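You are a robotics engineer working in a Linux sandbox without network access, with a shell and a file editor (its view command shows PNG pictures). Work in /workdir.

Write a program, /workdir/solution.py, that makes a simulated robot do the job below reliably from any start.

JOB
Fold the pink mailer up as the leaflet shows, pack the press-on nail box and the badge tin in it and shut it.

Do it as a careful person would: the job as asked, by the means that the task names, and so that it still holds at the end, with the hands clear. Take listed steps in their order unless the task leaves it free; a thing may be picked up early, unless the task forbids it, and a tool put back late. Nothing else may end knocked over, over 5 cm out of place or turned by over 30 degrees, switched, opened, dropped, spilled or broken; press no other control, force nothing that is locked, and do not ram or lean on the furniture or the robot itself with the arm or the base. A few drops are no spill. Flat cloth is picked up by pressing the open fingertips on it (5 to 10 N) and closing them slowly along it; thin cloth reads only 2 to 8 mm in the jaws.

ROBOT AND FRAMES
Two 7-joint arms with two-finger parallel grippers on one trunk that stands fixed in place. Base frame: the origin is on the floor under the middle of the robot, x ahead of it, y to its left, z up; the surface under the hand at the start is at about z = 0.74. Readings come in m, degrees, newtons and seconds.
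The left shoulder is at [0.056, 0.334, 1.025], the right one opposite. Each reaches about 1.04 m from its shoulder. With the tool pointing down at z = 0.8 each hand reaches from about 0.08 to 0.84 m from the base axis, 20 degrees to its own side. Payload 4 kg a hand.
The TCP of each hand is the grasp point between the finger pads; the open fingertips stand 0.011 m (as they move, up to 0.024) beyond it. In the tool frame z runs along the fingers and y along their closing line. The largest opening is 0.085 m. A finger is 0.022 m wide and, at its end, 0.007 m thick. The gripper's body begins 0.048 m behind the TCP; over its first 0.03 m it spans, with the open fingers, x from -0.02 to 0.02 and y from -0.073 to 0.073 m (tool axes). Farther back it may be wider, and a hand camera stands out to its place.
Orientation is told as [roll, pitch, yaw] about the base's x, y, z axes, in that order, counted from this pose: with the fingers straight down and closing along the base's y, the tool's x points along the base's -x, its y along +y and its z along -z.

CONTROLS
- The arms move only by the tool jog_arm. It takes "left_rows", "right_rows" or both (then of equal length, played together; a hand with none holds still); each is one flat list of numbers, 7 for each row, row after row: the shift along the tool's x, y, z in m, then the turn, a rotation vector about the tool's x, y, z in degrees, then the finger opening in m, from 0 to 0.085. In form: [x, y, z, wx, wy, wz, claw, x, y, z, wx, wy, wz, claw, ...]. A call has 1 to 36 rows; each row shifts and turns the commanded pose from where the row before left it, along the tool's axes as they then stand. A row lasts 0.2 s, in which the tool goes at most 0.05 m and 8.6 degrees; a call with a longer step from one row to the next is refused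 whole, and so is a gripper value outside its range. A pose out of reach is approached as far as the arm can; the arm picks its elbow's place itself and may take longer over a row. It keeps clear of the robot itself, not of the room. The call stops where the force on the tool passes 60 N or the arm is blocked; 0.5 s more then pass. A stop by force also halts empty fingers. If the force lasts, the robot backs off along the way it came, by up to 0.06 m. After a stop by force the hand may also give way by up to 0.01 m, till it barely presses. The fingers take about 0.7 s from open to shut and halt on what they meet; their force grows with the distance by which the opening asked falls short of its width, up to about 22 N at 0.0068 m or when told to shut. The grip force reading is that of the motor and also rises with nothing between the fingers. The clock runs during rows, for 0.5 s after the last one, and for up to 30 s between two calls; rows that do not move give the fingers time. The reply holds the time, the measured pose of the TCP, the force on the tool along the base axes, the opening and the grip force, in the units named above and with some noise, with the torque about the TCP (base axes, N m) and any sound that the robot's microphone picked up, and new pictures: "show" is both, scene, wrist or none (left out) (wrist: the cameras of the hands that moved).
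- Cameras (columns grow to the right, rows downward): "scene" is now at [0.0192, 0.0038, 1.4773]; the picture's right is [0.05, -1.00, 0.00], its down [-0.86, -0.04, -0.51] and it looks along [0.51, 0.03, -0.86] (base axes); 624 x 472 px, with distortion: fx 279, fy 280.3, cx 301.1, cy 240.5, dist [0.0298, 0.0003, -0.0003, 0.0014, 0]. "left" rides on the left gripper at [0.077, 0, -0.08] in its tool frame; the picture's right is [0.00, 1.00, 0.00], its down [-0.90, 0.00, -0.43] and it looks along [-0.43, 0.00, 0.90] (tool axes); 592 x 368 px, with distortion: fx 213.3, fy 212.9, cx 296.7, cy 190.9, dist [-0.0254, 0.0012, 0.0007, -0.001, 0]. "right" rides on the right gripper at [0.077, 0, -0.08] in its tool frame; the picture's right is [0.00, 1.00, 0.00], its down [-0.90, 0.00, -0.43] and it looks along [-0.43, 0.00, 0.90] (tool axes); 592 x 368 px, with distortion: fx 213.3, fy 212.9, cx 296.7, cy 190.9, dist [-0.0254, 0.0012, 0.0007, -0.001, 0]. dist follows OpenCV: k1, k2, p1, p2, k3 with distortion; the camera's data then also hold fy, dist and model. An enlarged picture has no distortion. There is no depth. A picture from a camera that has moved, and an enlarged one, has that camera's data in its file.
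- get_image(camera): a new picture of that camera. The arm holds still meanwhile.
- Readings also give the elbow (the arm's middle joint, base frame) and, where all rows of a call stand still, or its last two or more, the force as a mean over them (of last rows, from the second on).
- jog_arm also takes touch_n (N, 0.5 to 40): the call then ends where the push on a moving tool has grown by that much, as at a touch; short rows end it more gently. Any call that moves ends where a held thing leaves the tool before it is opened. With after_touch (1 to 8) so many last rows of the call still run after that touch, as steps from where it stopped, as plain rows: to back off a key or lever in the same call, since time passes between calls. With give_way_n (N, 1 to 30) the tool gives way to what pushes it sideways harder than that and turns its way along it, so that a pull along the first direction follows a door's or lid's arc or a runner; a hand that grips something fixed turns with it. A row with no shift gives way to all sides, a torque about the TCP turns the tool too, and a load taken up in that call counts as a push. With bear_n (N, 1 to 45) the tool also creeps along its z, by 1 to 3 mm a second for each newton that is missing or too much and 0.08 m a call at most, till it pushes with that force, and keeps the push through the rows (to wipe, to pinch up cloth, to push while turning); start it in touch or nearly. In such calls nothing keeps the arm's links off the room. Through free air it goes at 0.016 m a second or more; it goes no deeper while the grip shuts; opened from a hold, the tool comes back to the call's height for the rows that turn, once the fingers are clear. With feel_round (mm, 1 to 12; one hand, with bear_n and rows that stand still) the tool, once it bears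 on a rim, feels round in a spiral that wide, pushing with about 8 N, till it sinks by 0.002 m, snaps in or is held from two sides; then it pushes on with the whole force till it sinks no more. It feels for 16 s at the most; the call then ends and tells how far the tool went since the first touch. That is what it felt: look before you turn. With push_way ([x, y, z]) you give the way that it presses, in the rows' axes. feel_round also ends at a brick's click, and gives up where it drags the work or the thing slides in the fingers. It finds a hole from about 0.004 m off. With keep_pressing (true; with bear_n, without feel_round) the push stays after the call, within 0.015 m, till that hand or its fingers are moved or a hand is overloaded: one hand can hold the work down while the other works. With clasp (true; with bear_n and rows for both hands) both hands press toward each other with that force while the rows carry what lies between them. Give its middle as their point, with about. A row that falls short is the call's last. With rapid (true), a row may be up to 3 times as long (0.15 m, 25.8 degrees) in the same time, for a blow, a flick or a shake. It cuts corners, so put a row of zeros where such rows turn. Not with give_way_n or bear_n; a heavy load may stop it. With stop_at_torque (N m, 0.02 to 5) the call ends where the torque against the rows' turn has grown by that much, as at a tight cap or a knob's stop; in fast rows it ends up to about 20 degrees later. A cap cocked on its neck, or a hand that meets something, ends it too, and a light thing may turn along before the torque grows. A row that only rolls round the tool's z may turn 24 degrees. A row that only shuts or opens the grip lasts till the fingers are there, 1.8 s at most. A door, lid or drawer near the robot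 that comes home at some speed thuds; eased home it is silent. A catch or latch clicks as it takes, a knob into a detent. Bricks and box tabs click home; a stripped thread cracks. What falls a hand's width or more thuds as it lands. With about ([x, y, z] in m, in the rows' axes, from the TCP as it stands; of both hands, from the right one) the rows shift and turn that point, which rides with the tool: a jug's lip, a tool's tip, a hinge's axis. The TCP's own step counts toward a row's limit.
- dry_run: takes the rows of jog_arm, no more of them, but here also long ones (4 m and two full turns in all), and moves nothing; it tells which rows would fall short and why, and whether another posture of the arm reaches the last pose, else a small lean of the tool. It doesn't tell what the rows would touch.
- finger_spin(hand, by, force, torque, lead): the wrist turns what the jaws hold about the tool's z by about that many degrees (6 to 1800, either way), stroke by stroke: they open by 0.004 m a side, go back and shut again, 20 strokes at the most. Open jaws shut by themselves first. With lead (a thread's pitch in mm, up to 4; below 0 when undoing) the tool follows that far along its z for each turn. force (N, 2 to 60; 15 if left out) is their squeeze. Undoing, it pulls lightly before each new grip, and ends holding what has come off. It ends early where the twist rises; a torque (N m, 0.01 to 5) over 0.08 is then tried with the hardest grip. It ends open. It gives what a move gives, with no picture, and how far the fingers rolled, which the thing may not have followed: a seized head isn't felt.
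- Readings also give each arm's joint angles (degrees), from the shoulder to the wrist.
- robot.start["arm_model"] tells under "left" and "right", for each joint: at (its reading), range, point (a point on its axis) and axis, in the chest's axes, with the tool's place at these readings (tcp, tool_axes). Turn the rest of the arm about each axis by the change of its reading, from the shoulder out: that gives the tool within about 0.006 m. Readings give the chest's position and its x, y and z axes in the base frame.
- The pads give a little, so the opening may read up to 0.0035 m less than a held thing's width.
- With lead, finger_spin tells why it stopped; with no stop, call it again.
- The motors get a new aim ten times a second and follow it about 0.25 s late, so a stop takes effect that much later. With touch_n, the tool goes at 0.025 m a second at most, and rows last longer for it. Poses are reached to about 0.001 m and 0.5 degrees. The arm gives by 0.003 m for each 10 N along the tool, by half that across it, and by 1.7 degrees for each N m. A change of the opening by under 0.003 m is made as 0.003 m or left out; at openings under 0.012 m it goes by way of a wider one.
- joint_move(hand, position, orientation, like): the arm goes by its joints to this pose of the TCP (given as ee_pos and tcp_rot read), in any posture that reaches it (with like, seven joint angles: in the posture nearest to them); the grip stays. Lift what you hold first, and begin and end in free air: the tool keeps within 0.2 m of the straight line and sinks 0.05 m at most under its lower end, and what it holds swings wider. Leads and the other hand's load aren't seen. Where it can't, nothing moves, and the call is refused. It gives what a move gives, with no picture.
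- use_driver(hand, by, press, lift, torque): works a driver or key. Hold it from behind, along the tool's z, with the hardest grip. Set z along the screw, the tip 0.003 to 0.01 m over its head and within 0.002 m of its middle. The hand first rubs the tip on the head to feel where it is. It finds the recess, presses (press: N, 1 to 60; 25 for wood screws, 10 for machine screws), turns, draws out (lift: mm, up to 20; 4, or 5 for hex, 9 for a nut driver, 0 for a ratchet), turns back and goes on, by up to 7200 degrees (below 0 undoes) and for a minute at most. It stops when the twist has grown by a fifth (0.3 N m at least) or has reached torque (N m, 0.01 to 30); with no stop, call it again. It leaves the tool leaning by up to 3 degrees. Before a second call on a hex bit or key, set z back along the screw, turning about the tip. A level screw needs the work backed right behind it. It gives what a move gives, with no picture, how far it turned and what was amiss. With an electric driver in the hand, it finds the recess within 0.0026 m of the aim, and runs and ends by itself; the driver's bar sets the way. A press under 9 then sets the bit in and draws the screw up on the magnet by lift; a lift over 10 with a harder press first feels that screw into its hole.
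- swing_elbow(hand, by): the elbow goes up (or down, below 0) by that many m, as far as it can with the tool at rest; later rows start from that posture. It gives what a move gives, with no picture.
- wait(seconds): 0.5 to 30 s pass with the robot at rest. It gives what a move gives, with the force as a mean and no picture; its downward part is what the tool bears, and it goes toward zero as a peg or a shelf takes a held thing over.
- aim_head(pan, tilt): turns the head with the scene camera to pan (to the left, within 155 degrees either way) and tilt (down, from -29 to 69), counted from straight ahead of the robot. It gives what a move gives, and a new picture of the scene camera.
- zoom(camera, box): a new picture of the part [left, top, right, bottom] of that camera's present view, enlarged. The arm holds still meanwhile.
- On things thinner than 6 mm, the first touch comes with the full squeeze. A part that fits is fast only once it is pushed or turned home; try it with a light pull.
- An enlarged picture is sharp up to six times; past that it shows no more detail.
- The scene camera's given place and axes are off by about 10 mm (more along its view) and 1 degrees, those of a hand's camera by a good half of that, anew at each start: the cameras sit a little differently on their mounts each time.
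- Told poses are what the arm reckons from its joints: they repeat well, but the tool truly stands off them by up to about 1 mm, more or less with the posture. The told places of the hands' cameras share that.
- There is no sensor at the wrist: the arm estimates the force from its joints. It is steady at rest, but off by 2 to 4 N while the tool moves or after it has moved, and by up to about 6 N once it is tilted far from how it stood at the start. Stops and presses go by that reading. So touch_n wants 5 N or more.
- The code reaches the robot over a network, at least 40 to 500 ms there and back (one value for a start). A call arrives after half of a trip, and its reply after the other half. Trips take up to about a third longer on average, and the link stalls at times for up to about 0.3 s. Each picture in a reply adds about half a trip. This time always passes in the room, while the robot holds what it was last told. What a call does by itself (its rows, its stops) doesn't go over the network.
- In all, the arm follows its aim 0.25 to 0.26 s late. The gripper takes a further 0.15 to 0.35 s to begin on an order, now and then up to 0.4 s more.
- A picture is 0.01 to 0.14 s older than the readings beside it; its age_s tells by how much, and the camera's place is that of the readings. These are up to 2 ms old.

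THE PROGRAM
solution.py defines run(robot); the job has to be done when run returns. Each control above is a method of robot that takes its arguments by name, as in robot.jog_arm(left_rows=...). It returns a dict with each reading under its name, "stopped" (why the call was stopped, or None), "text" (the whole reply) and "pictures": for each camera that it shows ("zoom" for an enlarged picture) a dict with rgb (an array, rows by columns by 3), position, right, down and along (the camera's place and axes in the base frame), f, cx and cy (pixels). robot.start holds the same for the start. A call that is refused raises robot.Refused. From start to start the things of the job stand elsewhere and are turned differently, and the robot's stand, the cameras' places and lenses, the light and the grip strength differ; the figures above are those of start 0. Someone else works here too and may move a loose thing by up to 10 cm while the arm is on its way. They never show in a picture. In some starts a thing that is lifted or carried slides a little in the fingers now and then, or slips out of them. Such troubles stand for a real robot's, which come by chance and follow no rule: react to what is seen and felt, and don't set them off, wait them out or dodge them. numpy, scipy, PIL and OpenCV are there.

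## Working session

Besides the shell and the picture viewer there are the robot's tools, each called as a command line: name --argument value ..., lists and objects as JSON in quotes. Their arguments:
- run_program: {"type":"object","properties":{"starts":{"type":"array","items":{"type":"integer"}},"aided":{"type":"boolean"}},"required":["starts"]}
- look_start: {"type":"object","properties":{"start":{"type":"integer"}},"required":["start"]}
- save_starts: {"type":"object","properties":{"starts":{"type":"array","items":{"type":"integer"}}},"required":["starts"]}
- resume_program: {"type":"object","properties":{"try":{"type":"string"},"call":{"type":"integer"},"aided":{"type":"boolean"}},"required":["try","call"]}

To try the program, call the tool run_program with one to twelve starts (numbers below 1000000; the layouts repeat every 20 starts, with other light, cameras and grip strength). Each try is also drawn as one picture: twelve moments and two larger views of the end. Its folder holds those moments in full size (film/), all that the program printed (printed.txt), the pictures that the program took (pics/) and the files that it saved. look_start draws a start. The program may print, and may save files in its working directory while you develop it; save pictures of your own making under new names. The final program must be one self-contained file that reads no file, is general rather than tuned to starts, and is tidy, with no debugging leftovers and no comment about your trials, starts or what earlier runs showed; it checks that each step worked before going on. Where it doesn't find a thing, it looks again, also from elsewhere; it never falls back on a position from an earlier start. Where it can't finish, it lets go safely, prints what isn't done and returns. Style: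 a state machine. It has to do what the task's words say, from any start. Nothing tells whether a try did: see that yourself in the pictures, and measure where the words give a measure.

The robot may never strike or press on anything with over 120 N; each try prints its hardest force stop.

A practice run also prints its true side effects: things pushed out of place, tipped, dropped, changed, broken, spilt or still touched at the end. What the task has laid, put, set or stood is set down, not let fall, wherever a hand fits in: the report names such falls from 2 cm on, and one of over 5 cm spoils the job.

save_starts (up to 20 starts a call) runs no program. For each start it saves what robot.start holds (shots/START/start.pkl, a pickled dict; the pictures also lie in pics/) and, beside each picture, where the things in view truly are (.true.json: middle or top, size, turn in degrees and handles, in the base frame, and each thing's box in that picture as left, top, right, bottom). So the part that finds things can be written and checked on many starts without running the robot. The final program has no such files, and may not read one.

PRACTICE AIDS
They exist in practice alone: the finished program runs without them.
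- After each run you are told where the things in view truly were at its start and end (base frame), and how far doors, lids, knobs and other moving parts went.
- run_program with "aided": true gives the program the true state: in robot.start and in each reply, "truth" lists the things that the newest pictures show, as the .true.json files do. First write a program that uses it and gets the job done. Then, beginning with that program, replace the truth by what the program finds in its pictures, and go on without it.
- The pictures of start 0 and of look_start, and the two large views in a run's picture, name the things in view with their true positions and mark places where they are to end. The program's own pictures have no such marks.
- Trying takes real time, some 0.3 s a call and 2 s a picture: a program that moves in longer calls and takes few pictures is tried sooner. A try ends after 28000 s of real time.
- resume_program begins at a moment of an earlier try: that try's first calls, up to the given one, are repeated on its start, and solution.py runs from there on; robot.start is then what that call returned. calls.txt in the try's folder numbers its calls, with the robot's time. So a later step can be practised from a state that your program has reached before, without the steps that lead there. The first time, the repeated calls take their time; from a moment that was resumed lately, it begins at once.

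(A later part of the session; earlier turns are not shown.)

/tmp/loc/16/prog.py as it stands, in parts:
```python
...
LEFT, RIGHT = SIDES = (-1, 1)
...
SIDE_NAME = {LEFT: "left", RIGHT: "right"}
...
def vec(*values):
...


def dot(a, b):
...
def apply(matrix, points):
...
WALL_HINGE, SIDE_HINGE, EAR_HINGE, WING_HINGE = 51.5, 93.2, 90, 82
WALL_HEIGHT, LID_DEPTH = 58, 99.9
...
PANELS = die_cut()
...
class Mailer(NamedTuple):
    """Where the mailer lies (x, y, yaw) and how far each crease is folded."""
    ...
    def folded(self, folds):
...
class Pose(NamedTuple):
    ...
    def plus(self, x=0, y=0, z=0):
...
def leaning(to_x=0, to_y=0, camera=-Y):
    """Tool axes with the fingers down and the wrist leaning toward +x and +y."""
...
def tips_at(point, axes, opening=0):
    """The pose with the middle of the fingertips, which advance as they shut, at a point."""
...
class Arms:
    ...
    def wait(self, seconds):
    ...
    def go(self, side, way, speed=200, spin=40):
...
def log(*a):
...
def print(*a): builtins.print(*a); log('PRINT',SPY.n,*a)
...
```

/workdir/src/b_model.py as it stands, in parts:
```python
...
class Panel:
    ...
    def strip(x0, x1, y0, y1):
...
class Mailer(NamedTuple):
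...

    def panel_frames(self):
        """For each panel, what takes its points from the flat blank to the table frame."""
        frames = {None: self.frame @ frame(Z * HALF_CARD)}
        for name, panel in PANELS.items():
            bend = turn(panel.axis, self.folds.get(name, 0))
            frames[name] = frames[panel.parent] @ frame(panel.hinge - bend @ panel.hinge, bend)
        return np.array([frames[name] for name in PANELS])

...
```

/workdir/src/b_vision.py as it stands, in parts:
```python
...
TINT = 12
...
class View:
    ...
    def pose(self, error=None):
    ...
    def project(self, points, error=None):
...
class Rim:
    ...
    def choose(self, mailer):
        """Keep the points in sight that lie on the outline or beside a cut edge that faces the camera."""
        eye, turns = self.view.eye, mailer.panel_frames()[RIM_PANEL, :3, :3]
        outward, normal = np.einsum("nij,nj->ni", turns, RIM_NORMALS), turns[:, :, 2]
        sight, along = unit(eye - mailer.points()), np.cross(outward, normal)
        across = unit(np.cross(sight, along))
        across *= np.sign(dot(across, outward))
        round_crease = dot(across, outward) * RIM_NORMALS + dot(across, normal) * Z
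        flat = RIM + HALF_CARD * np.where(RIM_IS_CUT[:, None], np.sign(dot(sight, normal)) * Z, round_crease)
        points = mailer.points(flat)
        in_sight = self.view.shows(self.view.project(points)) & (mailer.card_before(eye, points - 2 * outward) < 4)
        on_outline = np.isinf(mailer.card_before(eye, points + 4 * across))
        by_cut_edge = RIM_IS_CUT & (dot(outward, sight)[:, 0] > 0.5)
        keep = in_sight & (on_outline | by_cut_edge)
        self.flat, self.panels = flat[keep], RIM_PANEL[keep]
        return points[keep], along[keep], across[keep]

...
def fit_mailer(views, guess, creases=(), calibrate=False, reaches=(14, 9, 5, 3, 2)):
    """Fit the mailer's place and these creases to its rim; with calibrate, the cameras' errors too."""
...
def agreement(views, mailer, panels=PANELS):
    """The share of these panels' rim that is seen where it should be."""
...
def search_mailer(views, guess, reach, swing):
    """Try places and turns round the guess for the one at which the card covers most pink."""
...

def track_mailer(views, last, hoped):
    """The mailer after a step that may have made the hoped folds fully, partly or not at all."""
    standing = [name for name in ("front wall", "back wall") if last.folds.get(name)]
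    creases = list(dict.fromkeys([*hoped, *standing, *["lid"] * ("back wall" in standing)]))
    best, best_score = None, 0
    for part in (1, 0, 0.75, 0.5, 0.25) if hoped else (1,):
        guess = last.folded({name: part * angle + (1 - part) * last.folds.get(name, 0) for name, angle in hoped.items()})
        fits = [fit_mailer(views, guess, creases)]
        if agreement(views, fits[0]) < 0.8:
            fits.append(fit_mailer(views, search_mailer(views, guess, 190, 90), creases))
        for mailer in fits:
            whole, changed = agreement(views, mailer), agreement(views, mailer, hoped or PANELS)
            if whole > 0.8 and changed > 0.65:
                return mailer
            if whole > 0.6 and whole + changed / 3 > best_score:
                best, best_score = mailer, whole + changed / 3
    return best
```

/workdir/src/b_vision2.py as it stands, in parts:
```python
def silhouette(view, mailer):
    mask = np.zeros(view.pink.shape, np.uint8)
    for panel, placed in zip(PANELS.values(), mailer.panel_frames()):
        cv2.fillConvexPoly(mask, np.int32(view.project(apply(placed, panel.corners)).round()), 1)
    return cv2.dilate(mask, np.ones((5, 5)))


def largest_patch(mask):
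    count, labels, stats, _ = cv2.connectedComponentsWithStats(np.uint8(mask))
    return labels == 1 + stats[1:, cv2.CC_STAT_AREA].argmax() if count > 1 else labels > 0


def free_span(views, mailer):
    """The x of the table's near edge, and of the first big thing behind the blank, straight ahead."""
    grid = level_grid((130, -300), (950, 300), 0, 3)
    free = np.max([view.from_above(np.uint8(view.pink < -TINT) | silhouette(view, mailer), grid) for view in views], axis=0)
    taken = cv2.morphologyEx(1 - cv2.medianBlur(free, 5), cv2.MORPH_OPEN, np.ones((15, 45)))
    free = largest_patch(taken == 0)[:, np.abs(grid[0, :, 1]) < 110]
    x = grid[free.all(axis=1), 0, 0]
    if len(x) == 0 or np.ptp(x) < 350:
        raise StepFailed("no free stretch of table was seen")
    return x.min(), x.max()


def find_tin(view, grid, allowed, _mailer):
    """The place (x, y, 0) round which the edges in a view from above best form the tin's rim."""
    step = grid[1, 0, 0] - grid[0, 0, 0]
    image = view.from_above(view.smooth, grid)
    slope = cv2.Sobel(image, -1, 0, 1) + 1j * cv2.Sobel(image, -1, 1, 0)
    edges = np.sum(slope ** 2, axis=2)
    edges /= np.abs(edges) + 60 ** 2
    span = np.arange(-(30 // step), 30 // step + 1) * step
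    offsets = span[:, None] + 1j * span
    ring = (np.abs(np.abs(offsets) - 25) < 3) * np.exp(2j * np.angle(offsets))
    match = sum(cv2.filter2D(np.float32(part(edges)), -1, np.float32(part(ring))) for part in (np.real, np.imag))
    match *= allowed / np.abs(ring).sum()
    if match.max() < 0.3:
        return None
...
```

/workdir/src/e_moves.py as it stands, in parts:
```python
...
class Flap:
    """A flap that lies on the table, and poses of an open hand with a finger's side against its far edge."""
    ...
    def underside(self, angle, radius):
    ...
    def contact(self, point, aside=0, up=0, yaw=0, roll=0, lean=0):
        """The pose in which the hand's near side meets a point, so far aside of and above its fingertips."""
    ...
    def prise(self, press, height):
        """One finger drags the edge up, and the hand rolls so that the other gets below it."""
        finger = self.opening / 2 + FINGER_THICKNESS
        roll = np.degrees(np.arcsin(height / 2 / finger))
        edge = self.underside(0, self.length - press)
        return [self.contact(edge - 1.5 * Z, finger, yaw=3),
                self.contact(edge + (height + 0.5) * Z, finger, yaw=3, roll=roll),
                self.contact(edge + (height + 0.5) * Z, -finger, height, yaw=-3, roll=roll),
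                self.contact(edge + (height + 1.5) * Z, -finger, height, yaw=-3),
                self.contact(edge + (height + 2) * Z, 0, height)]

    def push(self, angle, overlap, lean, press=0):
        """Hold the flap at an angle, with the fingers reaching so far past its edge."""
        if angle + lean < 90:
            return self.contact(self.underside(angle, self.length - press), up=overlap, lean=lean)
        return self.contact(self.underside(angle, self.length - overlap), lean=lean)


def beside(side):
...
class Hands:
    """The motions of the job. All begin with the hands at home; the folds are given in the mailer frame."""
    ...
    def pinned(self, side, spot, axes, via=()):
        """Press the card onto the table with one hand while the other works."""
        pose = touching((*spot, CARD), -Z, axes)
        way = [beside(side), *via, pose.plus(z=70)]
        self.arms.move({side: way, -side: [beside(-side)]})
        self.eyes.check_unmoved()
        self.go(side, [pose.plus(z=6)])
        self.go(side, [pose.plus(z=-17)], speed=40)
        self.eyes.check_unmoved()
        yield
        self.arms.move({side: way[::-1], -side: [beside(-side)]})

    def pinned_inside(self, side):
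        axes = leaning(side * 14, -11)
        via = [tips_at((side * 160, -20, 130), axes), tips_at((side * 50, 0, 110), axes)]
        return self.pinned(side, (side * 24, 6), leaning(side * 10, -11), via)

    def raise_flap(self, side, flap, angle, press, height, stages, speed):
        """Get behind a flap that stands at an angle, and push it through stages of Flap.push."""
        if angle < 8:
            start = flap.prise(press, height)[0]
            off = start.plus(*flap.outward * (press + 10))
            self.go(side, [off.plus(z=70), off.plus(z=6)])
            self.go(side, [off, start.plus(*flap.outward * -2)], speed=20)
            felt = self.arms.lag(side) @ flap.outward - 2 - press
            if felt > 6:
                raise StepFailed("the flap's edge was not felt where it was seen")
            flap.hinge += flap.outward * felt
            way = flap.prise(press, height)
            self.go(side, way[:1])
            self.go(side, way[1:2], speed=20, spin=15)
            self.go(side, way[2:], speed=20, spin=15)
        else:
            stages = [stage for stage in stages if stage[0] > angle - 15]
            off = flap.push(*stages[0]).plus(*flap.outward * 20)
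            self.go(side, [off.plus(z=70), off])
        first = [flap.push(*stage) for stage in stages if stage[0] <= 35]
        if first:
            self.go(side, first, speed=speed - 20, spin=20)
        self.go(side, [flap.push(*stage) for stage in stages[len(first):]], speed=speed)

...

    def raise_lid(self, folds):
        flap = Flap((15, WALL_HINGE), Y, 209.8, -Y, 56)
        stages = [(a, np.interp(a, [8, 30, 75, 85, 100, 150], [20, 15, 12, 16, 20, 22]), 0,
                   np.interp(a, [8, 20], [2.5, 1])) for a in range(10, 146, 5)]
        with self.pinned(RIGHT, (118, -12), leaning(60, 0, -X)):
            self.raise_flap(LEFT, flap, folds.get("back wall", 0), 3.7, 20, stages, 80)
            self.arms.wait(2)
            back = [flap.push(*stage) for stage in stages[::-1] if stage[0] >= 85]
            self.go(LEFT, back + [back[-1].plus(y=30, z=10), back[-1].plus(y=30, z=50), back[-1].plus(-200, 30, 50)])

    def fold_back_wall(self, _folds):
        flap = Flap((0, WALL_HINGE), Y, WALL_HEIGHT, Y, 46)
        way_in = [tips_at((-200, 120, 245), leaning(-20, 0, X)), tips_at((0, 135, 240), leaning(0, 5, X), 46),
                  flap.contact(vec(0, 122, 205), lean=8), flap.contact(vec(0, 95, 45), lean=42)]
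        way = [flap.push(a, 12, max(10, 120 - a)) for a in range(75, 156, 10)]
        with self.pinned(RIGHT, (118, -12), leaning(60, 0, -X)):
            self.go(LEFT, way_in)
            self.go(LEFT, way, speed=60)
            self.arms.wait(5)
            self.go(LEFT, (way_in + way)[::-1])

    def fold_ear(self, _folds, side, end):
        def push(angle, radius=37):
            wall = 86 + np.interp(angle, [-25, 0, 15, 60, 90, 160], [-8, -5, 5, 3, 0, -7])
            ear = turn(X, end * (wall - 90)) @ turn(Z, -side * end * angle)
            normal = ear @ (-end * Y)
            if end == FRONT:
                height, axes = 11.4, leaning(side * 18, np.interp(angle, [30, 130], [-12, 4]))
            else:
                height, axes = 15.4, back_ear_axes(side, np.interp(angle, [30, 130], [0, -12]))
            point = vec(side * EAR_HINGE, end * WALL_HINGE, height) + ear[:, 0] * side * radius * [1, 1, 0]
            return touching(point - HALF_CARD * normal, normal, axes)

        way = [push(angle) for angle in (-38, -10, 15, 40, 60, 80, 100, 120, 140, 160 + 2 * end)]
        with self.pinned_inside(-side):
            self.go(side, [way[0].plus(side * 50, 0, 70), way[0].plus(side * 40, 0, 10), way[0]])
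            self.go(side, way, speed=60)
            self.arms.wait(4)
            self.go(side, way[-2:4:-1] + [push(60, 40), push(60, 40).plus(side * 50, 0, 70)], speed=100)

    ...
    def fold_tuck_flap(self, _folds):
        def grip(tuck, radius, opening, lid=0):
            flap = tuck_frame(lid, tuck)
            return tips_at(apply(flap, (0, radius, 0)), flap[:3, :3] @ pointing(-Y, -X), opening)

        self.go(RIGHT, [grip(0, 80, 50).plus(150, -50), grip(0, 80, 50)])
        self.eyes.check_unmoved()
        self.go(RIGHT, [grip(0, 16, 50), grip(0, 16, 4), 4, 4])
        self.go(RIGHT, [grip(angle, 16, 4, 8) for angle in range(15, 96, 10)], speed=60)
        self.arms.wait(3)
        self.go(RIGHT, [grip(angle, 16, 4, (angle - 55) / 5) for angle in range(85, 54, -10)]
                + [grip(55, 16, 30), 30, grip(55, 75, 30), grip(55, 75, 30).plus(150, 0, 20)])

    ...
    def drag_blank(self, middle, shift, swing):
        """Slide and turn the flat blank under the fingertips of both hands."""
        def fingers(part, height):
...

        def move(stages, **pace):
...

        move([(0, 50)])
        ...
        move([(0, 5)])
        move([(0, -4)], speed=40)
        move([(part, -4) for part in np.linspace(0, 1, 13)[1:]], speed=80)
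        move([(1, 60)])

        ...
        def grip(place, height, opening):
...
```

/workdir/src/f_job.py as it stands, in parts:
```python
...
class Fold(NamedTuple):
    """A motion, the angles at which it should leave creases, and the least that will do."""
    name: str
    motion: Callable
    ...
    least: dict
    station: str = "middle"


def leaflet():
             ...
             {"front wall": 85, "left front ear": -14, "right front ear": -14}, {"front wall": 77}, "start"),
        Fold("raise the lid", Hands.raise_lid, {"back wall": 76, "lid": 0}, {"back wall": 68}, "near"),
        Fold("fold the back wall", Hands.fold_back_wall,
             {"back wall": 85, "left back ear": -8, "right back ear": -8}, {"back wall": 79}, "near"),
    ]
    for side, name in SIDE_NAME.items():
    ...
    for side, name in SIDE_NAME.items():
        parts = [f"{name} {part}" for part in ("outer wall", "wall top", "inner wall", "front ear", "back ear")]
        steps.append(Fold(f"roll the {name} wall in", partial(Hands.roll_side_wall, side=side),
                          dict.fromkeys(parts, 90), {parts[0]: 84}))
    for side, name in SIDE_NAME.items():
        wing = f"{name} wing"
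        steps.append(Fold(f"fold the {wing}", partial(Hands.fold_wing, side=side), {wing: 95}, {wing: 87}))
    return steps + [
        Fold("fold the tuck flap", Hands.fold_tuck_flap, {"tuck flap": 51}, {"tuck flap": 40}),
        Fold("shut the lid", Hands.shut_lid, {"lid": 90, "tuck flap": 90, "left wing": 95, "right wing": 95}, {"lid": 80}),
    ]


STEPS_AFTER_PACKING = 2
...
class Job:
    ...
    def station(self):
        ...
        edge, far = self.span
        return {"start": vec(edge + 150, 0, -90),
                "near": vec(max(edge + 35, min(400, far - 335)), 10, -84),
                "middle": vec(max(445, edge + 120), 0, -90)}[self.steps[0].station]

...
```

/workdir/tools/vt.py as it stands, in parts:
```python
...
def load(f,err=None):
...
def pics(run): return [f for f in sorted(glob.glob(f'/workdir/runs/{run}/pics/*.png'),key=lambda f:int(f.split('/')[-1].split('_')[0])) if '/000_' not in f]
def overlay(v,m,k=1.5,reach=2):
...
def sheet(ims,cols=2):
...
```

```bash
cd /workdir; git init -q 2>/dev/null; git add -A src dev tools sim/*.py >/dev/null 2>&1; git commit -qm "first full" ; python - <<'E'
def sub(p,*pairs):
    s=open(p).read()
    for a,b in pairs:
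        assert s.count(a)==1,(p,a,s.count(a))
        s=s.replace(a,b)
    open(p,'w').write(s)
def cut(p,a,b,new):
    s=open(p).read(); i=s.index(a); j=s.index(b,i) if b else len(s); open(p,'w').write(s[:i]+new+s[j:])
open('tools/ed.py','w').write('''def sub(p,*pairs):
    s=open(p).read()
    for a,b in pairs:
        assert s.count(a)==1,(p,a,s.count(a))
        s=s.replace(a,b)
    open(p,'w').write(s)
def cut(p,a,b,new):
    s=open(p).read(); i=s.index(a); j=s.index(b,i) if b else len(s); open(p,'w').write(s[:i]+new+s[j:])
''')
p='src/e_moves.py'
cut(p,"        edge = self.underside(0, self.length - press)","    def push(",'''        flat, lifted = (self.underside(angle, self.length - press) for angle in (0, self.angle_for(height)))
        return [self.contact(flat - 1.5 * Z, finger, yaw=3),
                self.contact(lifted + 0.5 * Z, finger, yaw=3, roll=roll),
                self.contact(lifted + 0.5 * Z, -finger, height, yaw=-3, roll=roll),
                self.contact(lifted + 1.5 * Z, -finger, height, yaw=-3),
                self.contact(lifted + 2 * Z, 0, height)]

    def angle_for(self, height):
        return np.degrees(np.arcsin(height / (self.length - 4)))

''')
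cut(p,"    def raise_lid(","    def fold_ear(",'''    def fold_back_wall(self, folds):
        """Raise the lid by its far edge, then slide the fingers down behind it to the wall itself."""
        flap = Flap((15, WALL_HINGE), Y, 209.8, -Y, 56)
        by_edge = [(a, np.interp(a, [8, 30, 75, 85], [20, 16, 14, 16]), 0, np.interp(a, [8, 20], [3, 1]))
                   for a in range(10, 86, 5)]
        downward = [(92, 20, 8), (92, 45, 22), (92, 75, 35), (92, 110, 44), (92, 164, 44)]
        by_wall = [(a, 164, max(10, 136 - a)) for a in range(105, 156, 10)]
        with self.pinned(RIGHT, (118, -12), leaning(60, 0, -X)):
            self.raise_flap(LEFT, flap, folds.get("back wall", 0), 4.6, 20, by_edge + downward + by_wall, 80)
            self.arms.wait(5)
            upward = [flap.push(85, *stage[1:]).plus(y=14) for stage in downward[::-1]]
            self.go(LEFT, [flap.push(*stage) for stage in by_wall[::-1]] + upward
                    + [upward[-1].plus(z=45), upward[-1].plus(-200, 0, 45)])

''')
sub(p,("stage[0] > angle - 15]","stage[0] > min(angle, 80) - 15]"),
 ("way = [beside(side), *via, pose.plus(z=70)]","way = [beside(side), *via, pose.plus(0, -14, 70)]"),
 ("via = [tips_at((side * 160, -20, 130), axes), tips_at((side * 50, 0, 110), axes)]","via = [tips_at((side * 160, -35, 130), axes), tips_at((side * 50, -22, 110), axes)]"),
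 ("[grip(angle, 16, 4, 8) for angle in range(15, 96, 10)]","[grip(angle, 16, 4, min(angle, 16)) for angle in range(8, 99, 10)]"),
 ("[grip(angle, 16, 4, (angle - 55) / 5) for angle in range(85, 54, -10)]","[grip(angle, 16, 4, (angle - 50) / 3) for angle in range(85, 54, -10)]"),
 ("move([(0, -4)], speed=40)\n        move([(part, -4) for","move([(0, -8)], speed=40)\n        move([(part, -8) for"))
p='src/f_job.py'
cut(p,'        Fold("raise the lid"','    ]\n','''        Fold("fold the back wall", Hands.fold_back_wall,
             {"back wall": 85, "left back ear": -8, "right back ear": -8, "lid": 0}, {"back wall": 79}, "near"),
''')
sub(p,('''        return {"start"''','''        near = max(edge + 35, min(370, far - 335))
        return {"start"'''),("vec(max(edge + 35, min(400, far - 335)), 10, -84)","vec(near, 15, np.interp(near, [340, 410], [-84, -66]))"))
E
cat > dev/stop.py <<'E'
def setup(job):
    job.steps[STOP:]=[]
    global STEPS_AFTER_PACKING; STEPS_AFTER_PACKING=-1
E
echo "STOP=3" > /tmp/s.py; (python sim/go2.py 16 dev/stop.py /tmp/s.py > /tmp/o16.txt 2>&1 &  python sim/go2.py 1 dev/stop.py /tmp/s.py > /tmp/o9.txt 2>&1; wait); tail -n 16 /tmp/o16.txt /tmp/o9.txt | cut -c1-250
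```

```text
==> /tmp/o16.txt <==
PRINT 148 FOLD: the back wall stands at only 39 degrees
  look 150 232.4 [400.2  14.5 292.5] err [0.2 0.3 0. ] FW=70/70 BW=50/35 L=0/89 LBE=-9/0 RBE=-5/0 ag 0.67 0.71
     hits 
151 FOLD fold the back wall
  look 166 272.2 [400.1  14.2 292.4] err [0.3 0.1 0. ] FW=70/70 BW=41/35 L=-0/89 LBE=-7/0 RBE=-4/0 ag 0.67 0.76
     hits ROW/r_apad:10 ROW/r_bpad:10 L/l_apad:9 L/l_bpad:9 BW/LLW:90 BW/RLW:90 FW/TF:2 B/TF:1
PRINT 166 FOLD: the back wall stands at only 41 degrees
  look 168 272.9 [400.1  14.  292.4] err [ 0.3 -0.1  0. ] FW=70/70 BW=37/35 L=-0/89 LBE=-6/0 RBE=-2/0 ag 0.65 0.70
     hits 
169 FOLD fold the back wall
  look 184 313.1 [399.8  14.3 292.4] err [0.2 0.3 0. ] FW=70/70 BW=49/35 L=-0/89 LBE=-9/0 RBE=-5/0 ag 0.66 0.71
     hits ROW/r_apad:10 ROW/r_bpad:10 L/l_apad:9 L/l_bpad:9 BW/LLW:90 BW/RLW:90 FW/TF:2 B/TF:1 B/L:0
PRINT 184 FOLD: the back wall stands at only 49 degrees
PRINT 185 Not done: fold the back wall, fold the left front ear, pack the badge tin, pack the nail box.

wall 78 robot 314 clicks set()

==> /tmp/o9.txt <==
PRINT 104 FOLD: the back wall stands at only 67 degrees
  look 106 173.4 [315.   14.7 -83.4] err [0.2 0.  0. ] FW=70/70 BW=63/35 L=49/89 LBE=-11/0 RBE=-12/0 ag 0.86 0.76
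     hits 
107 FOLD fold the back wall
  look 122 211.6 [314.8  14.8 -83.5] err [0.2 0.2 0. ] FW=70/70 BW=60/35 L=52/89 LBE=-11/0 RBE=-12/0 ag 0.86 0.66
     hits ROW/r_apad:10 ROW/r_bpad:10 L/l_apad:9 L/l_bpad:9 BW/LLW:90 BW/RLW:90 FW/TF:2 B/TF:1
PRINT 122 FOLD: the back wall stands at only 60 degrees
  look 124 212.3 [314.8  14.8 -83.5] err [0.2 0.2 0. ] FW=70/70 BW=61/35 L=51/89 LBE=-10/0 RBE=-12/0 ag 0.86 0.69
     hits 
125 FOLD fold the back wall
  look 139 249.0 [314.5  14.5 -83.6] err [ 0.1 -0.   0. ] FW=70/70 BW=60/35 L=52/89 LBE=-9/0 RBE=-13/0 ag 0.84 0.67
     hits ROW/r_apad:10 ROW/r_bpad:10 L/l_apad:9 L/l_bpad:9 BW/LLW:90 BW/RLW:90 FW/TF:2 B/L:0 B/TF:1
PRINT 139 FOLD: the back wall stands at only 60 degrees
PRINT 140 Not done: fold the back wall, fold the left front ear, pack the badge tin, pack the nail box.

wall 51 robot 250 clicks set()bash: git: command not found
```

```bash
cd /workdir; grep -m1 -A6 "FOLD fold the back" /tmp/o9.txt | cut -c1-250; grep -m1 -A6 "FOLD fold the back" /tmp/o16.txt | cut -c1-250; sed -n '/__main__/,$p' sim/sim.py; grep -n "def snap\|def save\|def say" -A6 sim/sim.py | head -40; grep -n "def jog_arm" -A22 sim/sim.py
```

```text
67 FOLD fold the back wall
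  look 86 133.0 [315.3  14.9 -83.3] err [ 0.2  0.2 -0. ] FW=70/70 BW=42/36 L=0/86 LBE=-3/0 RBE=-3/0 ag 0.67 0.73 lag[-0.3  5.1  1.5]
     hits ROW/r_apad:11 ROW/r_bpad:11 l_apad/table:4 l_bpad/table:6 TF/l_apad:9 TF/l_bpad:9 L/l_bpad:13 L/l_apad:17 BW/LLW:79 BW/RLW:79 FW/TF:2 RLW/r_aback:5
PRINT 86 FOLD: the back wall stands at only 42 degrees
  look 88 133.7 [315.3  14.9 -83.3] err [ 0.2  0.2 -0. ] FW=70/70 BW=42/36 L=0/86 LBE=-3/0 RBE=-3/0 ag 0.67 0.73
     hits 
89 FOLD fold the back wall
110 FOLD fold the back wall
  look 130 191.2 [400.4  14.5 292.6] err [0.2 0.3 0. ] FW=70/70 BW=38/36 L=0/86 LBE=-6/0 RBE=-1/0 ag 0.71 0.78 lag[-0.3  5.2  1.5]
     hits ROW/r_apad:11 ROW/r_bpad:11 l_apad/table:4 l_bpad/table:6 TF/l_apad:9 TF/l_bpad:9 L/l_bpad:14 L/l_apad:17 BW/LLW:79 BW/RLW:79 FW/TF:2 RLW/r_aback:5
PRINT 130 FOLD: the back wall stands at only 38 degrees
  look 132 191.9 [400.4  14.4 292.6] err [0.3 0.1 0. ] FW=70/70 BW=43/36 L=0/86 LBE=-7/0 RBE=-4/0 ag 0.66 0.78
     hits 
133 FOLD fold the back wall
if __name__=='__main__':
    # sim.py SEL(py slice/list) COLS az,el,half ...
    S,F=pickle.load(open('/workdir/sim/frames.pkl','rb')); idx=np.ravel(eval('np.arange(len(F))[np.s_['+sys.argv[1]+']]')); cols=int(sys.argv[2])
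    ims=[]
    for i in idx:
        for v in sys.argv[3:]:
            v=eval(v); ims.append(draw(S,F[i],*v[:3],**({'c':v[3:]} if len(v)>3 else {})))
    ims+=[ims[0]*0]*(-len(ims)%cols); cv2.imwrite('/workdir/pics/m.png',np.vstack([np.hstack(ims[i:i+cols]) for i in range(0,len(ims),cols)]))
144:    def say(s):
145-        o=' '.join(f"{a.replace('left','l').replace('right','r')}/{b.replace('left','l').replace('right','r')}:{v:.0f}" for (a,b),v in s.hits.items() if v>0.3); s.hits={}; return o
146:    def snap(s,tag): s.frames.append((tag,s.d.geom_xpos.copy(),s.d.geom_xmat.copy(),s.pose('B')))
147:    def save(s): pickle.dump((shapes(s.m),s.frames),open('/workdir/sim/frames.pkl','wb'))
148-def shapes(m):
149-    out=[]
150-    for g in range(m.ngeom):
151-        z=m.geom_size[g]
152-        if m.geom_type[g]==6: V=np.array([(a,b,c) for a in(-1,1) for b in(-1,1) for c in(-1,1)])*z
153-        elif m.geom_type[g]==5: V=np.array([(z[0]*np.cos(a),z[0]*np.sin(a),c*z[1]) for a in np.arange(12)*np.pi/6 for c in(-1,1)])
116:    def jog_arm(s,left_rows=None,right_rows=None,touch_n=None,**kw):
117-        rows={h:np.reshape(r,(-1,7)) for h,r in(('left',left_rows),('right',right_rows)) if r is not None}; text=''; s.calls+=1
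118-        F0={h:s.force(h) for h in rows}
119-        for i in range(len(next(iter(rows.values())))):
120-            n=10
121-            for h,r in rows.items():
122-                if np.linalg.norm(r[i,:3])>0.0501 or np.linalg.norm(r[i,3:6])>8.61: raise Refused('long row')
123-                if touch_n: n=max(n,int(np.linalg.norm(r[i,:3])/0.025/0.02))
124-            T0={h:s.cmd[h].copy() for h in rows}; RR={h:Rot.from_rotvec(np.outer(np.arange(1,n+1)/n,r[i,3:6]),degrees=True).as_matrix() for h,r in rows.items()}
125-            for j in range(n):
126-                for h,r in rows.items():
127-                    D=np.eye(4); D[:3,3]=r[i,:3]*(j+1)/n; D[:3,:3]=RR[h][j]; s.cmd[h]=T0[h]@D; s.aim(h,s.cmd[h]); s.o[h]=r[i,6]
128-                s.step(1)
129-                for h in rows:
130-                    why='force' if np.linalg.norm(s.force(h))>60 else 'touch' if touch_n and np.linalg.norm(s.force(h)-F0[h])>touch_n else None
131-                    if why:
132-                        for h in rows: s.cmd[h]=s.pose(h); s.aim(h,s.cmd[h])
133-                        s.step(25); return s.reply(why)
134-            for h in rows:
135-                e=s.arm[h].ik(s.cmd[h],20)
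136-                if (e[0]>0.002 or e[1]>1) and h not in text: text+=f'\nIK {h} fails row {i} {np.round(np.degrees(s.arm[h].q))}'
137-            P=[np.concatenate([np.linspace(a.pts[3],a.pts[5],8),np.linspace(a.pts[5],a.pts[6],4)[:2]]) for a in s.arm.values()]
138-            dd=np.linalg.norm(P[0][:,None]-P[1],axis=2).min()
```

```bash
cd /workdir; python - <<'E'
exec(open('tools/ed.py').read())
p='src/e_moves.py'
cut(p,"    def fold_back_wall(","    def fold_ear(",'''    def raise_lid(self, folds):
        flap = Flap((15, WALL_HINGE), Y, 209.8, -Y, 56)
        stages = [(a, np.interp(a, [8, 30, 75, 85, 100, 150], [20, 16, 14, 16, 20, 22]), 0,
                   np.interp(a, [8, 20], [3, 1])) for a in range(10, 146, 5)]
        with self.pinned(RIGHT, (118, -12), leaning(60, 0, -X)):
            self.raise_flap(LEFT, flap, folds.get("back wall", 0), 4.6, 20, stages, 80)
            self.arms.wait(1)
            back = [flap.push(*stage) for stage in stages[::-1] if stage[0] >= 85]
            self.go(LEFT, back + [back[-1].plus(y=30, z=10), back[-1].plus(y=30, z=50), back[-1].plus(-200, 30, 50)])

    def fold_back_wall(self, _folds):
        flap = Flap((0, WALL_HINGE), Y, WALL_HEIGHT, Y, 46)
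        way_in = [tips_at((-200, 120, 245), leaning(-20, 0, X)), tips_at((0, 135, 240), leaning(0, 5, X), 46),
                  flap.contact(vec(0, 122, 205), lean=8), flap.contact(vec(0, 90, 45), lean=42)]
        way = [flap.push(a, 12, max(10, 120 - a)) for a in range(75, 156, 10)]
        with self.pinned(RIGHT, (118, -12), leaning(60, 0, -X)):
            self.go(LEFT, way_in)
            self.go(LEFT, way, speed=60)
            self.arms.wait(5)
            self.go(LEFT, (way_in + way)[::-1])

''')
sub(p,("stage[0] > min(angle, 80) - 15]","stage[0] > angle - 15]"))
p='src/f_job.py'
cut(p,'        Fold("fold the back wall"','    ]\n','''        Fold("raise the lid", Hands.raise_lid, {"back wall": 74, "lid": 0}, {"back wall": 66}, "near"),
        Fold("fold the back wall", Hands.fold_back_wall,
             {"back wall": 85, "left back ear": -8, "right back ear": -8}, {"back wall": 79}, "near"),
''')
E
(python sim/go2.py 16 dev/stop.py /tmp/s.py > /tmp/o16.txt 2>&1 &  python sim/go2.py 1 dev/stop.py /tmp/s.py > /tmp/o9.txt 2>&1; wait); tail -n 12 /tmp/o16.txt /tmp/o9.txt | cut -c1-250; sed -n 1,40p tools/vt.py
```

```text
==> /tmp/o16.txt <==
  look 109 141.7 [402.5  14.9 291.9] err [0.2 0.  0. ] FW=88/87 ag 0.96 0.96
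     hits FW/r_apad:13 FW/r_bpad:12
110 FOLD raise the lid
  look 130 186.4 [400.7  14.4 292.6] err [0.4 0.1 0. ] FW=87/87 BW=73/74 L=3/1 ag 0.97 0.67 lag[-0.3  5.2  1.5]
     hits ROW/r_apad:10 ROW/r_bpad:10 l_apad/table:4 l_bpad/table:6 TF/l_apad:9 TF/l_bpad:9 LBE/LOW:4 B/RBE:6 RBE/ROW:4 B/LBE:6
131 FOLD fold the back wall
  look 144 225.2 [400.3  14.2 292.6] err [0.4 0.1 0. ] FW=87/87 BW=85/86 L=2/1 LBE=-2/-1 RBE=-2/-1 ag 0.97 0.93
     hits ROW/r_apad:10 ROW/r_bpad:10 BW/l_apad:8 BW/l_bpad:8 B/LBE:62 B/RBE:62 LBE/LOW:17 RBE/ROW:17
144 DONE 
PRINT 144 The mailer is folded, packed and shut.

wall 38 robot 225 clicks set()

==> /tmp/o9.txt <==
  look 66 85.8 [317.6  14.9 -84.1] err [ 0.2  0.2 -0. ] FW=87/87 ag 0.97 0.97
     hits FW/r_apad:13 FW/r_bpad:12
67 FOLD raise the lid
  look 86 128.2 [315.6  15.  -83.4] err [ 0.4  0.2 -0. ] FW=87/87 BW=73/74 L=2/1 ag 0.96 0.62 lag[-0.3  5.1  1.5]
     hits ROW/r_apad:10 ROW/r_bpad:10 l_apad/table:4 l_bpad/table:6 TF/l_apad:9 TF/l_bpad:9 LBE/LOW:4 B/RBE:6 RBE/ROW:4 B/LBE:6
87 FOLD fold the back wall
  look 100 166.2 [315.2  14.9 -83.4] err [ 0.4  0.3 -0. ] FW=86/87 BW=86/86 L=2/1 LBE=-2/-1 RBE=-1/-1 ag 0.96 0.93
     hits ROW/r_apad:10 ROW/r_bpad:10 BW/l_apad:8 BW/l_bpad:8 B/LBE:63 B/RBE:63 LBE/LOW:17 RBE/ROW:17
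100 DONE 
PRINT 100 The mailer is folded, packed and shut.

wall 28 robot 166 clicks set()
import sys,glob,json,time,pickle,os
os.environ['OMP_NUM_THREADS']='1'; os.environ['OPENBLAS_NUM_THREADS']='1'
exec(''.join(open(f).read() for f in sorted(glob.glob('/workdir/src/*.py'))))
np.set_printoptions(precision=1,suppress=True,linewidth=200)
TP=json.load(open('/workdir/tools/true_poses.json'))
def tpose(k): p=TP[str(k%20)] if isinstance(TP,dict) else TP[k%20]; return vec(p[0]*1e3,p[1]*1e3,np.degrees(p[2]))
def load(f,err=None):
    d=json.load(open(f[:-4]+'.json')); d['rgb']=cv2.imread(f)[...,::-1]; c=f.split('_')[-1][:-4].replace('zoom','scene')
    return View(d,c,np.zeros(6) if err is None else np.array(err[c]))
def pics(run): return [f for f in sorted(glob.glob(f'/workdir/runs/{run}/pics/*.png'),key=lambda f:int(f.split('/')[-1].split('_')[0])) if '/000_' not in f]
def overlay(v,m,k=1.5,reach=2):
    r=Rim(v,m,reach); im=cv2.resize(v.rgb[...,::-1].astype(np.uint8),None,fx=k,fy=k,interpolation=cv2.INTER_CUBIC)
    for p,ok in zip(v.project(m.points(r.flat,r.panels)),r.found): cv2.circle(im,tuple(np.int32(((p+.5)*k-.5)*8)),10,(255,0,0) if ok else (0,255,255),-1,16,3)
    return im
def sheet(ims,cols=2):
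    h=max(i.shape[0] for i in ims); w=max(i.shape[1] for i in ims); ims=[np.pad(i,((0,h-i.shape[0]),(0,w-i.shape[1]),(0,0))) for i in ims]
    ims+=[ims[0]*0]*(-len(ims)%cols); cv2.imwrite('/workdir/pics/m.png',np.vstack([np.hstack(ims[i:i+cols]) for i in range(0,len(ims),cols)]))
```

```bash
cd /workdir; cat >> tools/vt.py <<'E'
def looks(run):
    out=[]; f=open(f'/workdir/runs/{run}/looks.pkl','rb')
    while True:
        try: out.append(pickle.load(f))
        except EOFError: return out
def callpics(run):
    C=[json.loads(l) for l in open(f'/workdir/runs/{run}/calls.jsonl')]
    return {c['n']:(p,{t['name'].replace('pink mailer ','').replace('lid wing','wing'):t.get('now',t) for t in c.get('truth') or []}) for c,p in zip([c for c in C if c['call'] in('zoom','get_image','aim_head')],pics(run))}
E
cat > /tmp/t5.py <<'E'
exec(open('/workdir/tools/vt.py').read())
ims=[]
for run,n in(('033_start8',294),('033_start16',404)):
    L={l[0]:l for l in looks(run)}[n]; p,T=callpics(run)[n]; v=load(p,L[2])
    m=Mailer(*L[1]).folded({k:a for k,a in T.items() if k in PANELS}).folded({'back wall':89,'lid':-1.5})
    print(agreement([v],m),agreement([v],m,['right wing']),agreement([v],m,['left wing']))
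    for w in('left wing','right wing'): print([(a,round(agreement([v],m.folded({w:a}),[w]),2)) for a in range(70,115,4)])
    ims.append(overlay(v,m,1.5)[100:650,170:800])
sheet(ims)
E
python /tmp/t5.py | sed 's/np.float64//g'
```

```text
0.8380281690140845 0.42857142857142855 0.8571428571428571
[(70, (0.11)), (74, (0.12)), (78, (0.19)), (82, (0.31)), (86, (0.29)), (90, (0.36)), (94, (0.43)), (98, (0.86)), (102, (0.48)), (106, (0.48)), (110, (0.48)), (114, (0.48))]
[(70, (0.06)), (74, (0.11)), (78, (0.12)), (82, (0.31)), (86, (0.29)), (90, (0.21)), (94, (0.14)), (98, (0.36)), (102, (0.11)), (106, (0.07)), (110, (0.07)), (114, (0.07))]
0.8047138047138047 0.14814814814814814 0.8571428571428571
[(70, (0.11)), (74, (0.11)), (78, (0.12)), (82, (0.31)), (86, (0.27)), (90, (0.36)), (94, (0.5)), (98, (0.86)), (102, (0.52)), (106, (0.52)), (110, (0.52)), (114, (0.52))]
[(70, (0.11)), (74, (0.11)), (78, (0.25)), (82, (0.31)), (86, (0.21)), (90, (0.14)), (94, (0.14)), (98, (0.15)), (102, (0.07)), (106, (0.07)), (110, (0.07)), (114, (0.07))]
```

View /workdir/pics/m.png

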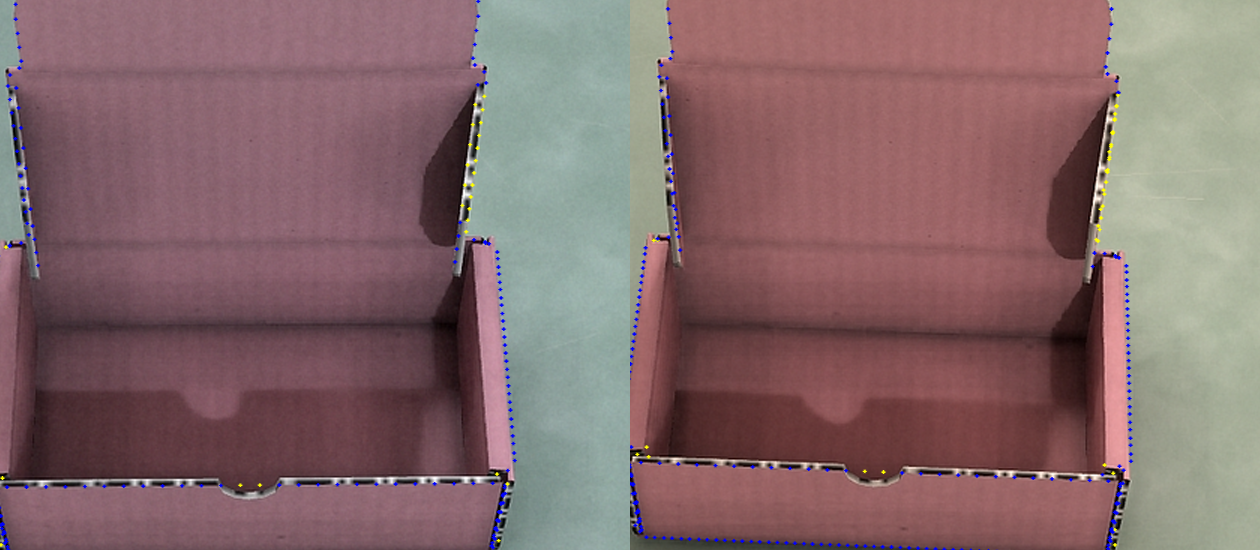

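```bash
cd /workdir; python - <<'E'
exec(open('tools/ed.py').read())
p='src/b_vision.py'
sub(p,("        keep = in_sight & (on_outline | by_cut_edge)\n","        edge_on = np.abs(dot(normal, sight)[:, 0]) < 0.07\n        keep = in_sight & (on_outline | by_cut_edge) & ~edge_on\n"))
cut(p,"def track_mailer(",None,'''def silhouette(view, mailer):
    mask = np.zeros(view.pink.shape, np.uint8)
    for panel, placed in zip(PANELS.values(), mailer.panel_frames()):
        cv2.fillConvexPoly(mask, np.int32(view.project(apply(placed, panel.corners)).round()), 1)
    return cv2.dilate(mask, np.ones((5, 5)))


def mismatch(view, mailer, rivals):
    """The share of the mailer's area that shows table, or pink where only the rival folds would put card."""
    shape = silhouette(view, mailer)
    only_rivals = np.max([silhouette(view, mailer.folded(folds)) for folds in rivals], axis=0) > shape
    wrong = (cv2.erode(shape, np.ones((5, 5))) & (view.pink < 0)) | (only_rivals & (view.pink > TINT))
    return cv2.morphologyEx(wrong, cv2.MORPH_OPEN, np.ones((5, 5))).sum() / (shape.sum() + 1)


def track_mailer(views, last, hoped):
    """The mailer after a step that may have made the hoped folds fully, partly or not at all."""
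    creases = list(dict.fromkeys([*hoped, *last.swaying()]))
    before = {name: last.folds.get(name, 0) for name in hoped}
    best, best_score = None, -np.inf
    for part in (1, 0, 0.75, 0.5, 0.25) if hoped else (1,):
        guess = last.folded({name: part * hoped[name] + (1 - part) * before[name] for name in hoped})
        fits = [fit_mailer(views, guess, creases)]
        if best_score < 0.8 and agreement(views, fits[0]) < 0.8:
            fits.append(fit_mailer(views, search_mailer(views, guess, 190, 90), creases))
        for mailer in fits:
            whole = agreement(views, mailer)
            wrong = np.mean([mismatch(view, mailer, (before, hoped)) for view in views])
            score = whole + agreement(views, mailer, hoped or PANELS) / 3 - 10 * wrong
            if whole > 0.7 and score > best_score:
                best, best_score = mailer, score
        if best_score > 1.1:
            break
    return best


''')
cut('src/b_vision2.py',"def silhouette(","def largest_patch","")
sub('src/b_model.py',("    def panel_frames(self):",'''    def rolled_walls(self):
        return sum(self.folds.get(f"{name} wall top", 0) > 60 for name in SIDE_NAME.values())

    def swaying(self):
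        """The creases of standing panels that nothing holds in place yet."""
        walls = [name for name in ("front wall", "back wall") if self.folds.get(name, 0) > 20]
        return ["lid"] * ("back wall" in walls) + walls * (self.rolled_walls() == 0)

    def panel_frames(self):'''))
E
cat > /tmp/t6.py <<'E'
exec(open('/workdir/tools/vt.py').read())
import re
ab=lambda n:''.join(w[0] for w in n.split()).upper()
for run in sys.argv[1:]:
    S={s.name:s for s in leaflet()}; L=looks(run); CP=callpics(run); acts={}
    for l in open(f'/workdir/runs/{run}/log.txt'):
        m=re.match(r'(\d+) (FOLD|PLACE|PACK|CLEAR) (.*)',l)
        if m: acts[int(m[1])]=S.get(m[3].strip())
    last=Mailer(*L[0][1])
    for l in L[1:]:
        n=l[0]; st=acts[max(k for k in acts if k<n)]
        if n not in CP: continue
        if not st: last=Mailer(l[1][0],last.folds); continue
        p,T=CP[n]; v=load(p,l[2]); t=time.time(); m=track_mailer([v],last,st.leaves)
        if m is None: print(n,'none'); continue
        print(n,' '.join(f"{ab(k)}={m.folds[k]:.0f}"+(f"/{T[k]:.0f}" if k in T else '') for k in dict.fromkeys([*st.leaves,*last.swaying()])),'ag %.2f %.2f mm %.3f t%.1f'%(agreement([v],m),agreement([v],m,st.leaves),mismatch(v,m,({k:last.folds.get(k,0) for k in st.leaves},st.leaves)),time.time()-t))
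        last=m.folded(getattr(st,'locks',{})) if all(m.folds[k]>=a for k,a in st.least.items()) else m
E
python - <<'E'
exec(open('/workdir/tools/ed.py').read())
p='/workdir/src/f_job.py'
sub(p,('''    station: str = "middle"
''','''    station: str = "middle"
    locks: dict = {}
'''),
('''"""A motion, the angles at which it should leave creases, and the least that will do."""''','''"""A motion, the angles at which it should leave creases, the least that will do, and what it then holds fast."""'''),
('''        parts = [f"{name} {part}" for part in ("outer wall", "wall top", "inner wall", "front ear", "back ear")]
''','''        rolled = {f"{name} outer wall": 90, f"{name} wall top": 81, f"{name} inner wall": 98}
        held = dict.fromkeys(("front wall", "back wall", f"{name} front ear", f"{name} back ear"), 89)
'''),
("dict.fromkeys(parts, 90), {parts[0]: 84}))",'rolled, {f"{name} outer wall": 84}, locks=rolled | held))'),
("{wing: 95}, {wing: 87}","{wing: 98}, {wing: 90}"),('"left wing": 95, "right wing": 95','"left wing": 98, "right wing": 98'))
E
python --version; python /tmp/t6.py 033_start8 > /tmp/a.txt & python /tmp/t6.py 033_start1 | tail -n 9; wait; cat /tmp/a.txt
```

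```text
Python 3.13.15
149 LFE=93/92 L=11 FW=80 BW=82 ag 0.93 0.80 mm 0.000 t0.2
163 LBE=87/86 L=12 FW=80 BW=75 ag 0.93 0.87 mm 0.000 t0.2
178 RFE=90/89 L=12 FW=80 BW=75 ag 0.94 0.80 mm 0.000 t0.2
192 RBE=85/84 L=6 FW=80 BW=75 ag 0.92 0.80 mm 0.000 t0.2
208 FW=86 BW=87 L=10 ag 0.93 0.89 mm 0.052 t2.5
227 LOW=49/49 L=9 FW=86 BW=87 ag 0.93 0.90 mm 0.000 t0.2
246 ROW=48/48 L=8 FW=86 BW=86 ag 0.93 0.89 mm 0.000 t0.2
263 LOW=90/90 LWT=81/81 LIW=98/98 L=9 FW=88 BW=90 ag 0.92 0.88 mm 0.001 t0.2
270 ROW=45/46 RWT=21/-0 RIW=26/1 L=21 ag 0.80 0.42 mm 0.083 t3.4
69 FW=86 LFE=-14/-14 RFE=-14/-14 ag 0.96 0.95 mm 0.000 t0.2
98 BW=75 L=3 FW=85 ag 0.95 0.50 mm 0.000 t0.2
112 BW=85 LBE=-8/-8 RBE=-8/-8 L=2 FW=85 ag 0.93 0.85 mm 0.000 t0.2
136 LFE=90/89 L=2 FW=80 BW=84 ag 0.95 0.80 mm 0.000 t0.2
150 LBE=90/90 L=3 FW=80 BW=76 ag 0.96 0.87 mm 0.000 t0.2
164 RFE=90/88 L=3 FW=81 BW=76 ag 0.95 0.80 mm 0.000 t0.2
178 RBE=92/91 L=4 FW=81 BW=74 ag 0.95 0.87 mm 0.000 t0.2
194 FW=86 BW=85 L=3 ag 0.94 0.92 mm 0.002 t0.2
213 LOW=49/49 L=2 FW=86 BW=85 ag 0.95 0.90 mm 0.000 t0.2
232 ROW=49/49 L=2 FW=86 BW=85 ag 0.94 0.90 mm 0.000 t0.2
249 LOW=90/90 LWT=81/81 LIW=98/98 L=2 FW=88 BW=88 ag 0.93 0.88 mm 0.000 t0.3
266 ROW=90/90 RWT=81/81 RIW=98/98 L=2 ag 0.93 0.90 mm 0.000 t0.2
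280 LW=98/98 L=0 ag 0.90 0.33 mm 0.000 t0.8
294 RW=98/99 L=0 ag 0.86 0.33 mm 0.000 t0.7
296 RW=98/99 L=0 ag 0.85 0.33 mm 0.000 t0.7
310 RW=98/103 L=0 ag 0.88 0.33 mm 0.000 t0.7
356 TF=43 L=10 ag 0.91 0.96 mm 0.042 t0.8
379 L=37 TF=66 LW=93/98 RW=94/103 ag 0.83 0.81 mm 0.000 t3.4Traceback (most recent call last):
  File "/tmp/t6.py", line 14, in <module>
    p,T=CP[n]; v=load(p,l[2]); t=time.time(); m=track_mailer([v],last,st.leaves)
                                                ~~~~~~~~~~~~^^^^^^^^^^^^^^^^^^^^
  File "<string>", line 349, in track_mailer
  File "<string>", line 160, in swaying
TypeError: can't multiply sequence by non-int of type 'numpy.bool'
```

```bash
cd /workdir; python - <<'E'
exec(open('/workdir/tools/ed.py').read())
sub('src/b_model.py',('''return ["lid"] * ("back wall" in walls) + walls * (self.rolled_walls() == 0)''','''return (["lid"] if "back wall" in walls else []) + ([] if self.rolled_walls() else walls)'''))
E
cat > /tmp/t5.py <<'E'
exec(open('/workdir/tools/vt.py').read())
ims=[]; S=leaflet()
for run,n in(('033_start8',379),('033_start9',435)):
    L={l[0]:l for l in looks(run)}[n]; p,T=callpics(run)[n]; v=load(p,L[2])
    m=Mailer(*L[1])
    for s in S: m=m.folded(s.locks)
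    for g in (m.folded(S[-1].leaves),m.folded({'lid':37,'tuck flap':66}),m.folded({'lid':70,'tuck flap':80})):
        f=fit_mailer([v],g,list(S[-1].leaves)); print(f.place,f.folds['lid'],agreement([v],f),agreement([v],f,S[-1].leaves),mismatch(v,f,[{}]))
        if run[-1]=='8' and len(ims)<2: ims.append(overlay(v,f,1.5)[50:650,170:800])
sheet(ims)
E
python /tmp/t5.py | sed 's/np.float64//g'
```

```text
[442.5   1.4 -88.9] 90.0 0.7520325203252033 0.038461538461538464 0.0
[442.5   1.4 -88.9] 37.03067097646694 0.8197424892703863 0.8333333333333334 0.0
[442.5   1.4 -88.9] 70.0 0.7300884955752213 0.03571428571428571 0.0
[452.4   2.9 -89.7] 90.0 0.7601626016260162 0.038461538461538464 0.0
[452.4   2.9 -89.7] 36.976412474762135 0.8283261802575107 0.8333333333333334 0.0
[452.3   2.9 -89.7] 70.0 0.7389380530973452 0.03571428571428571 0.0
```

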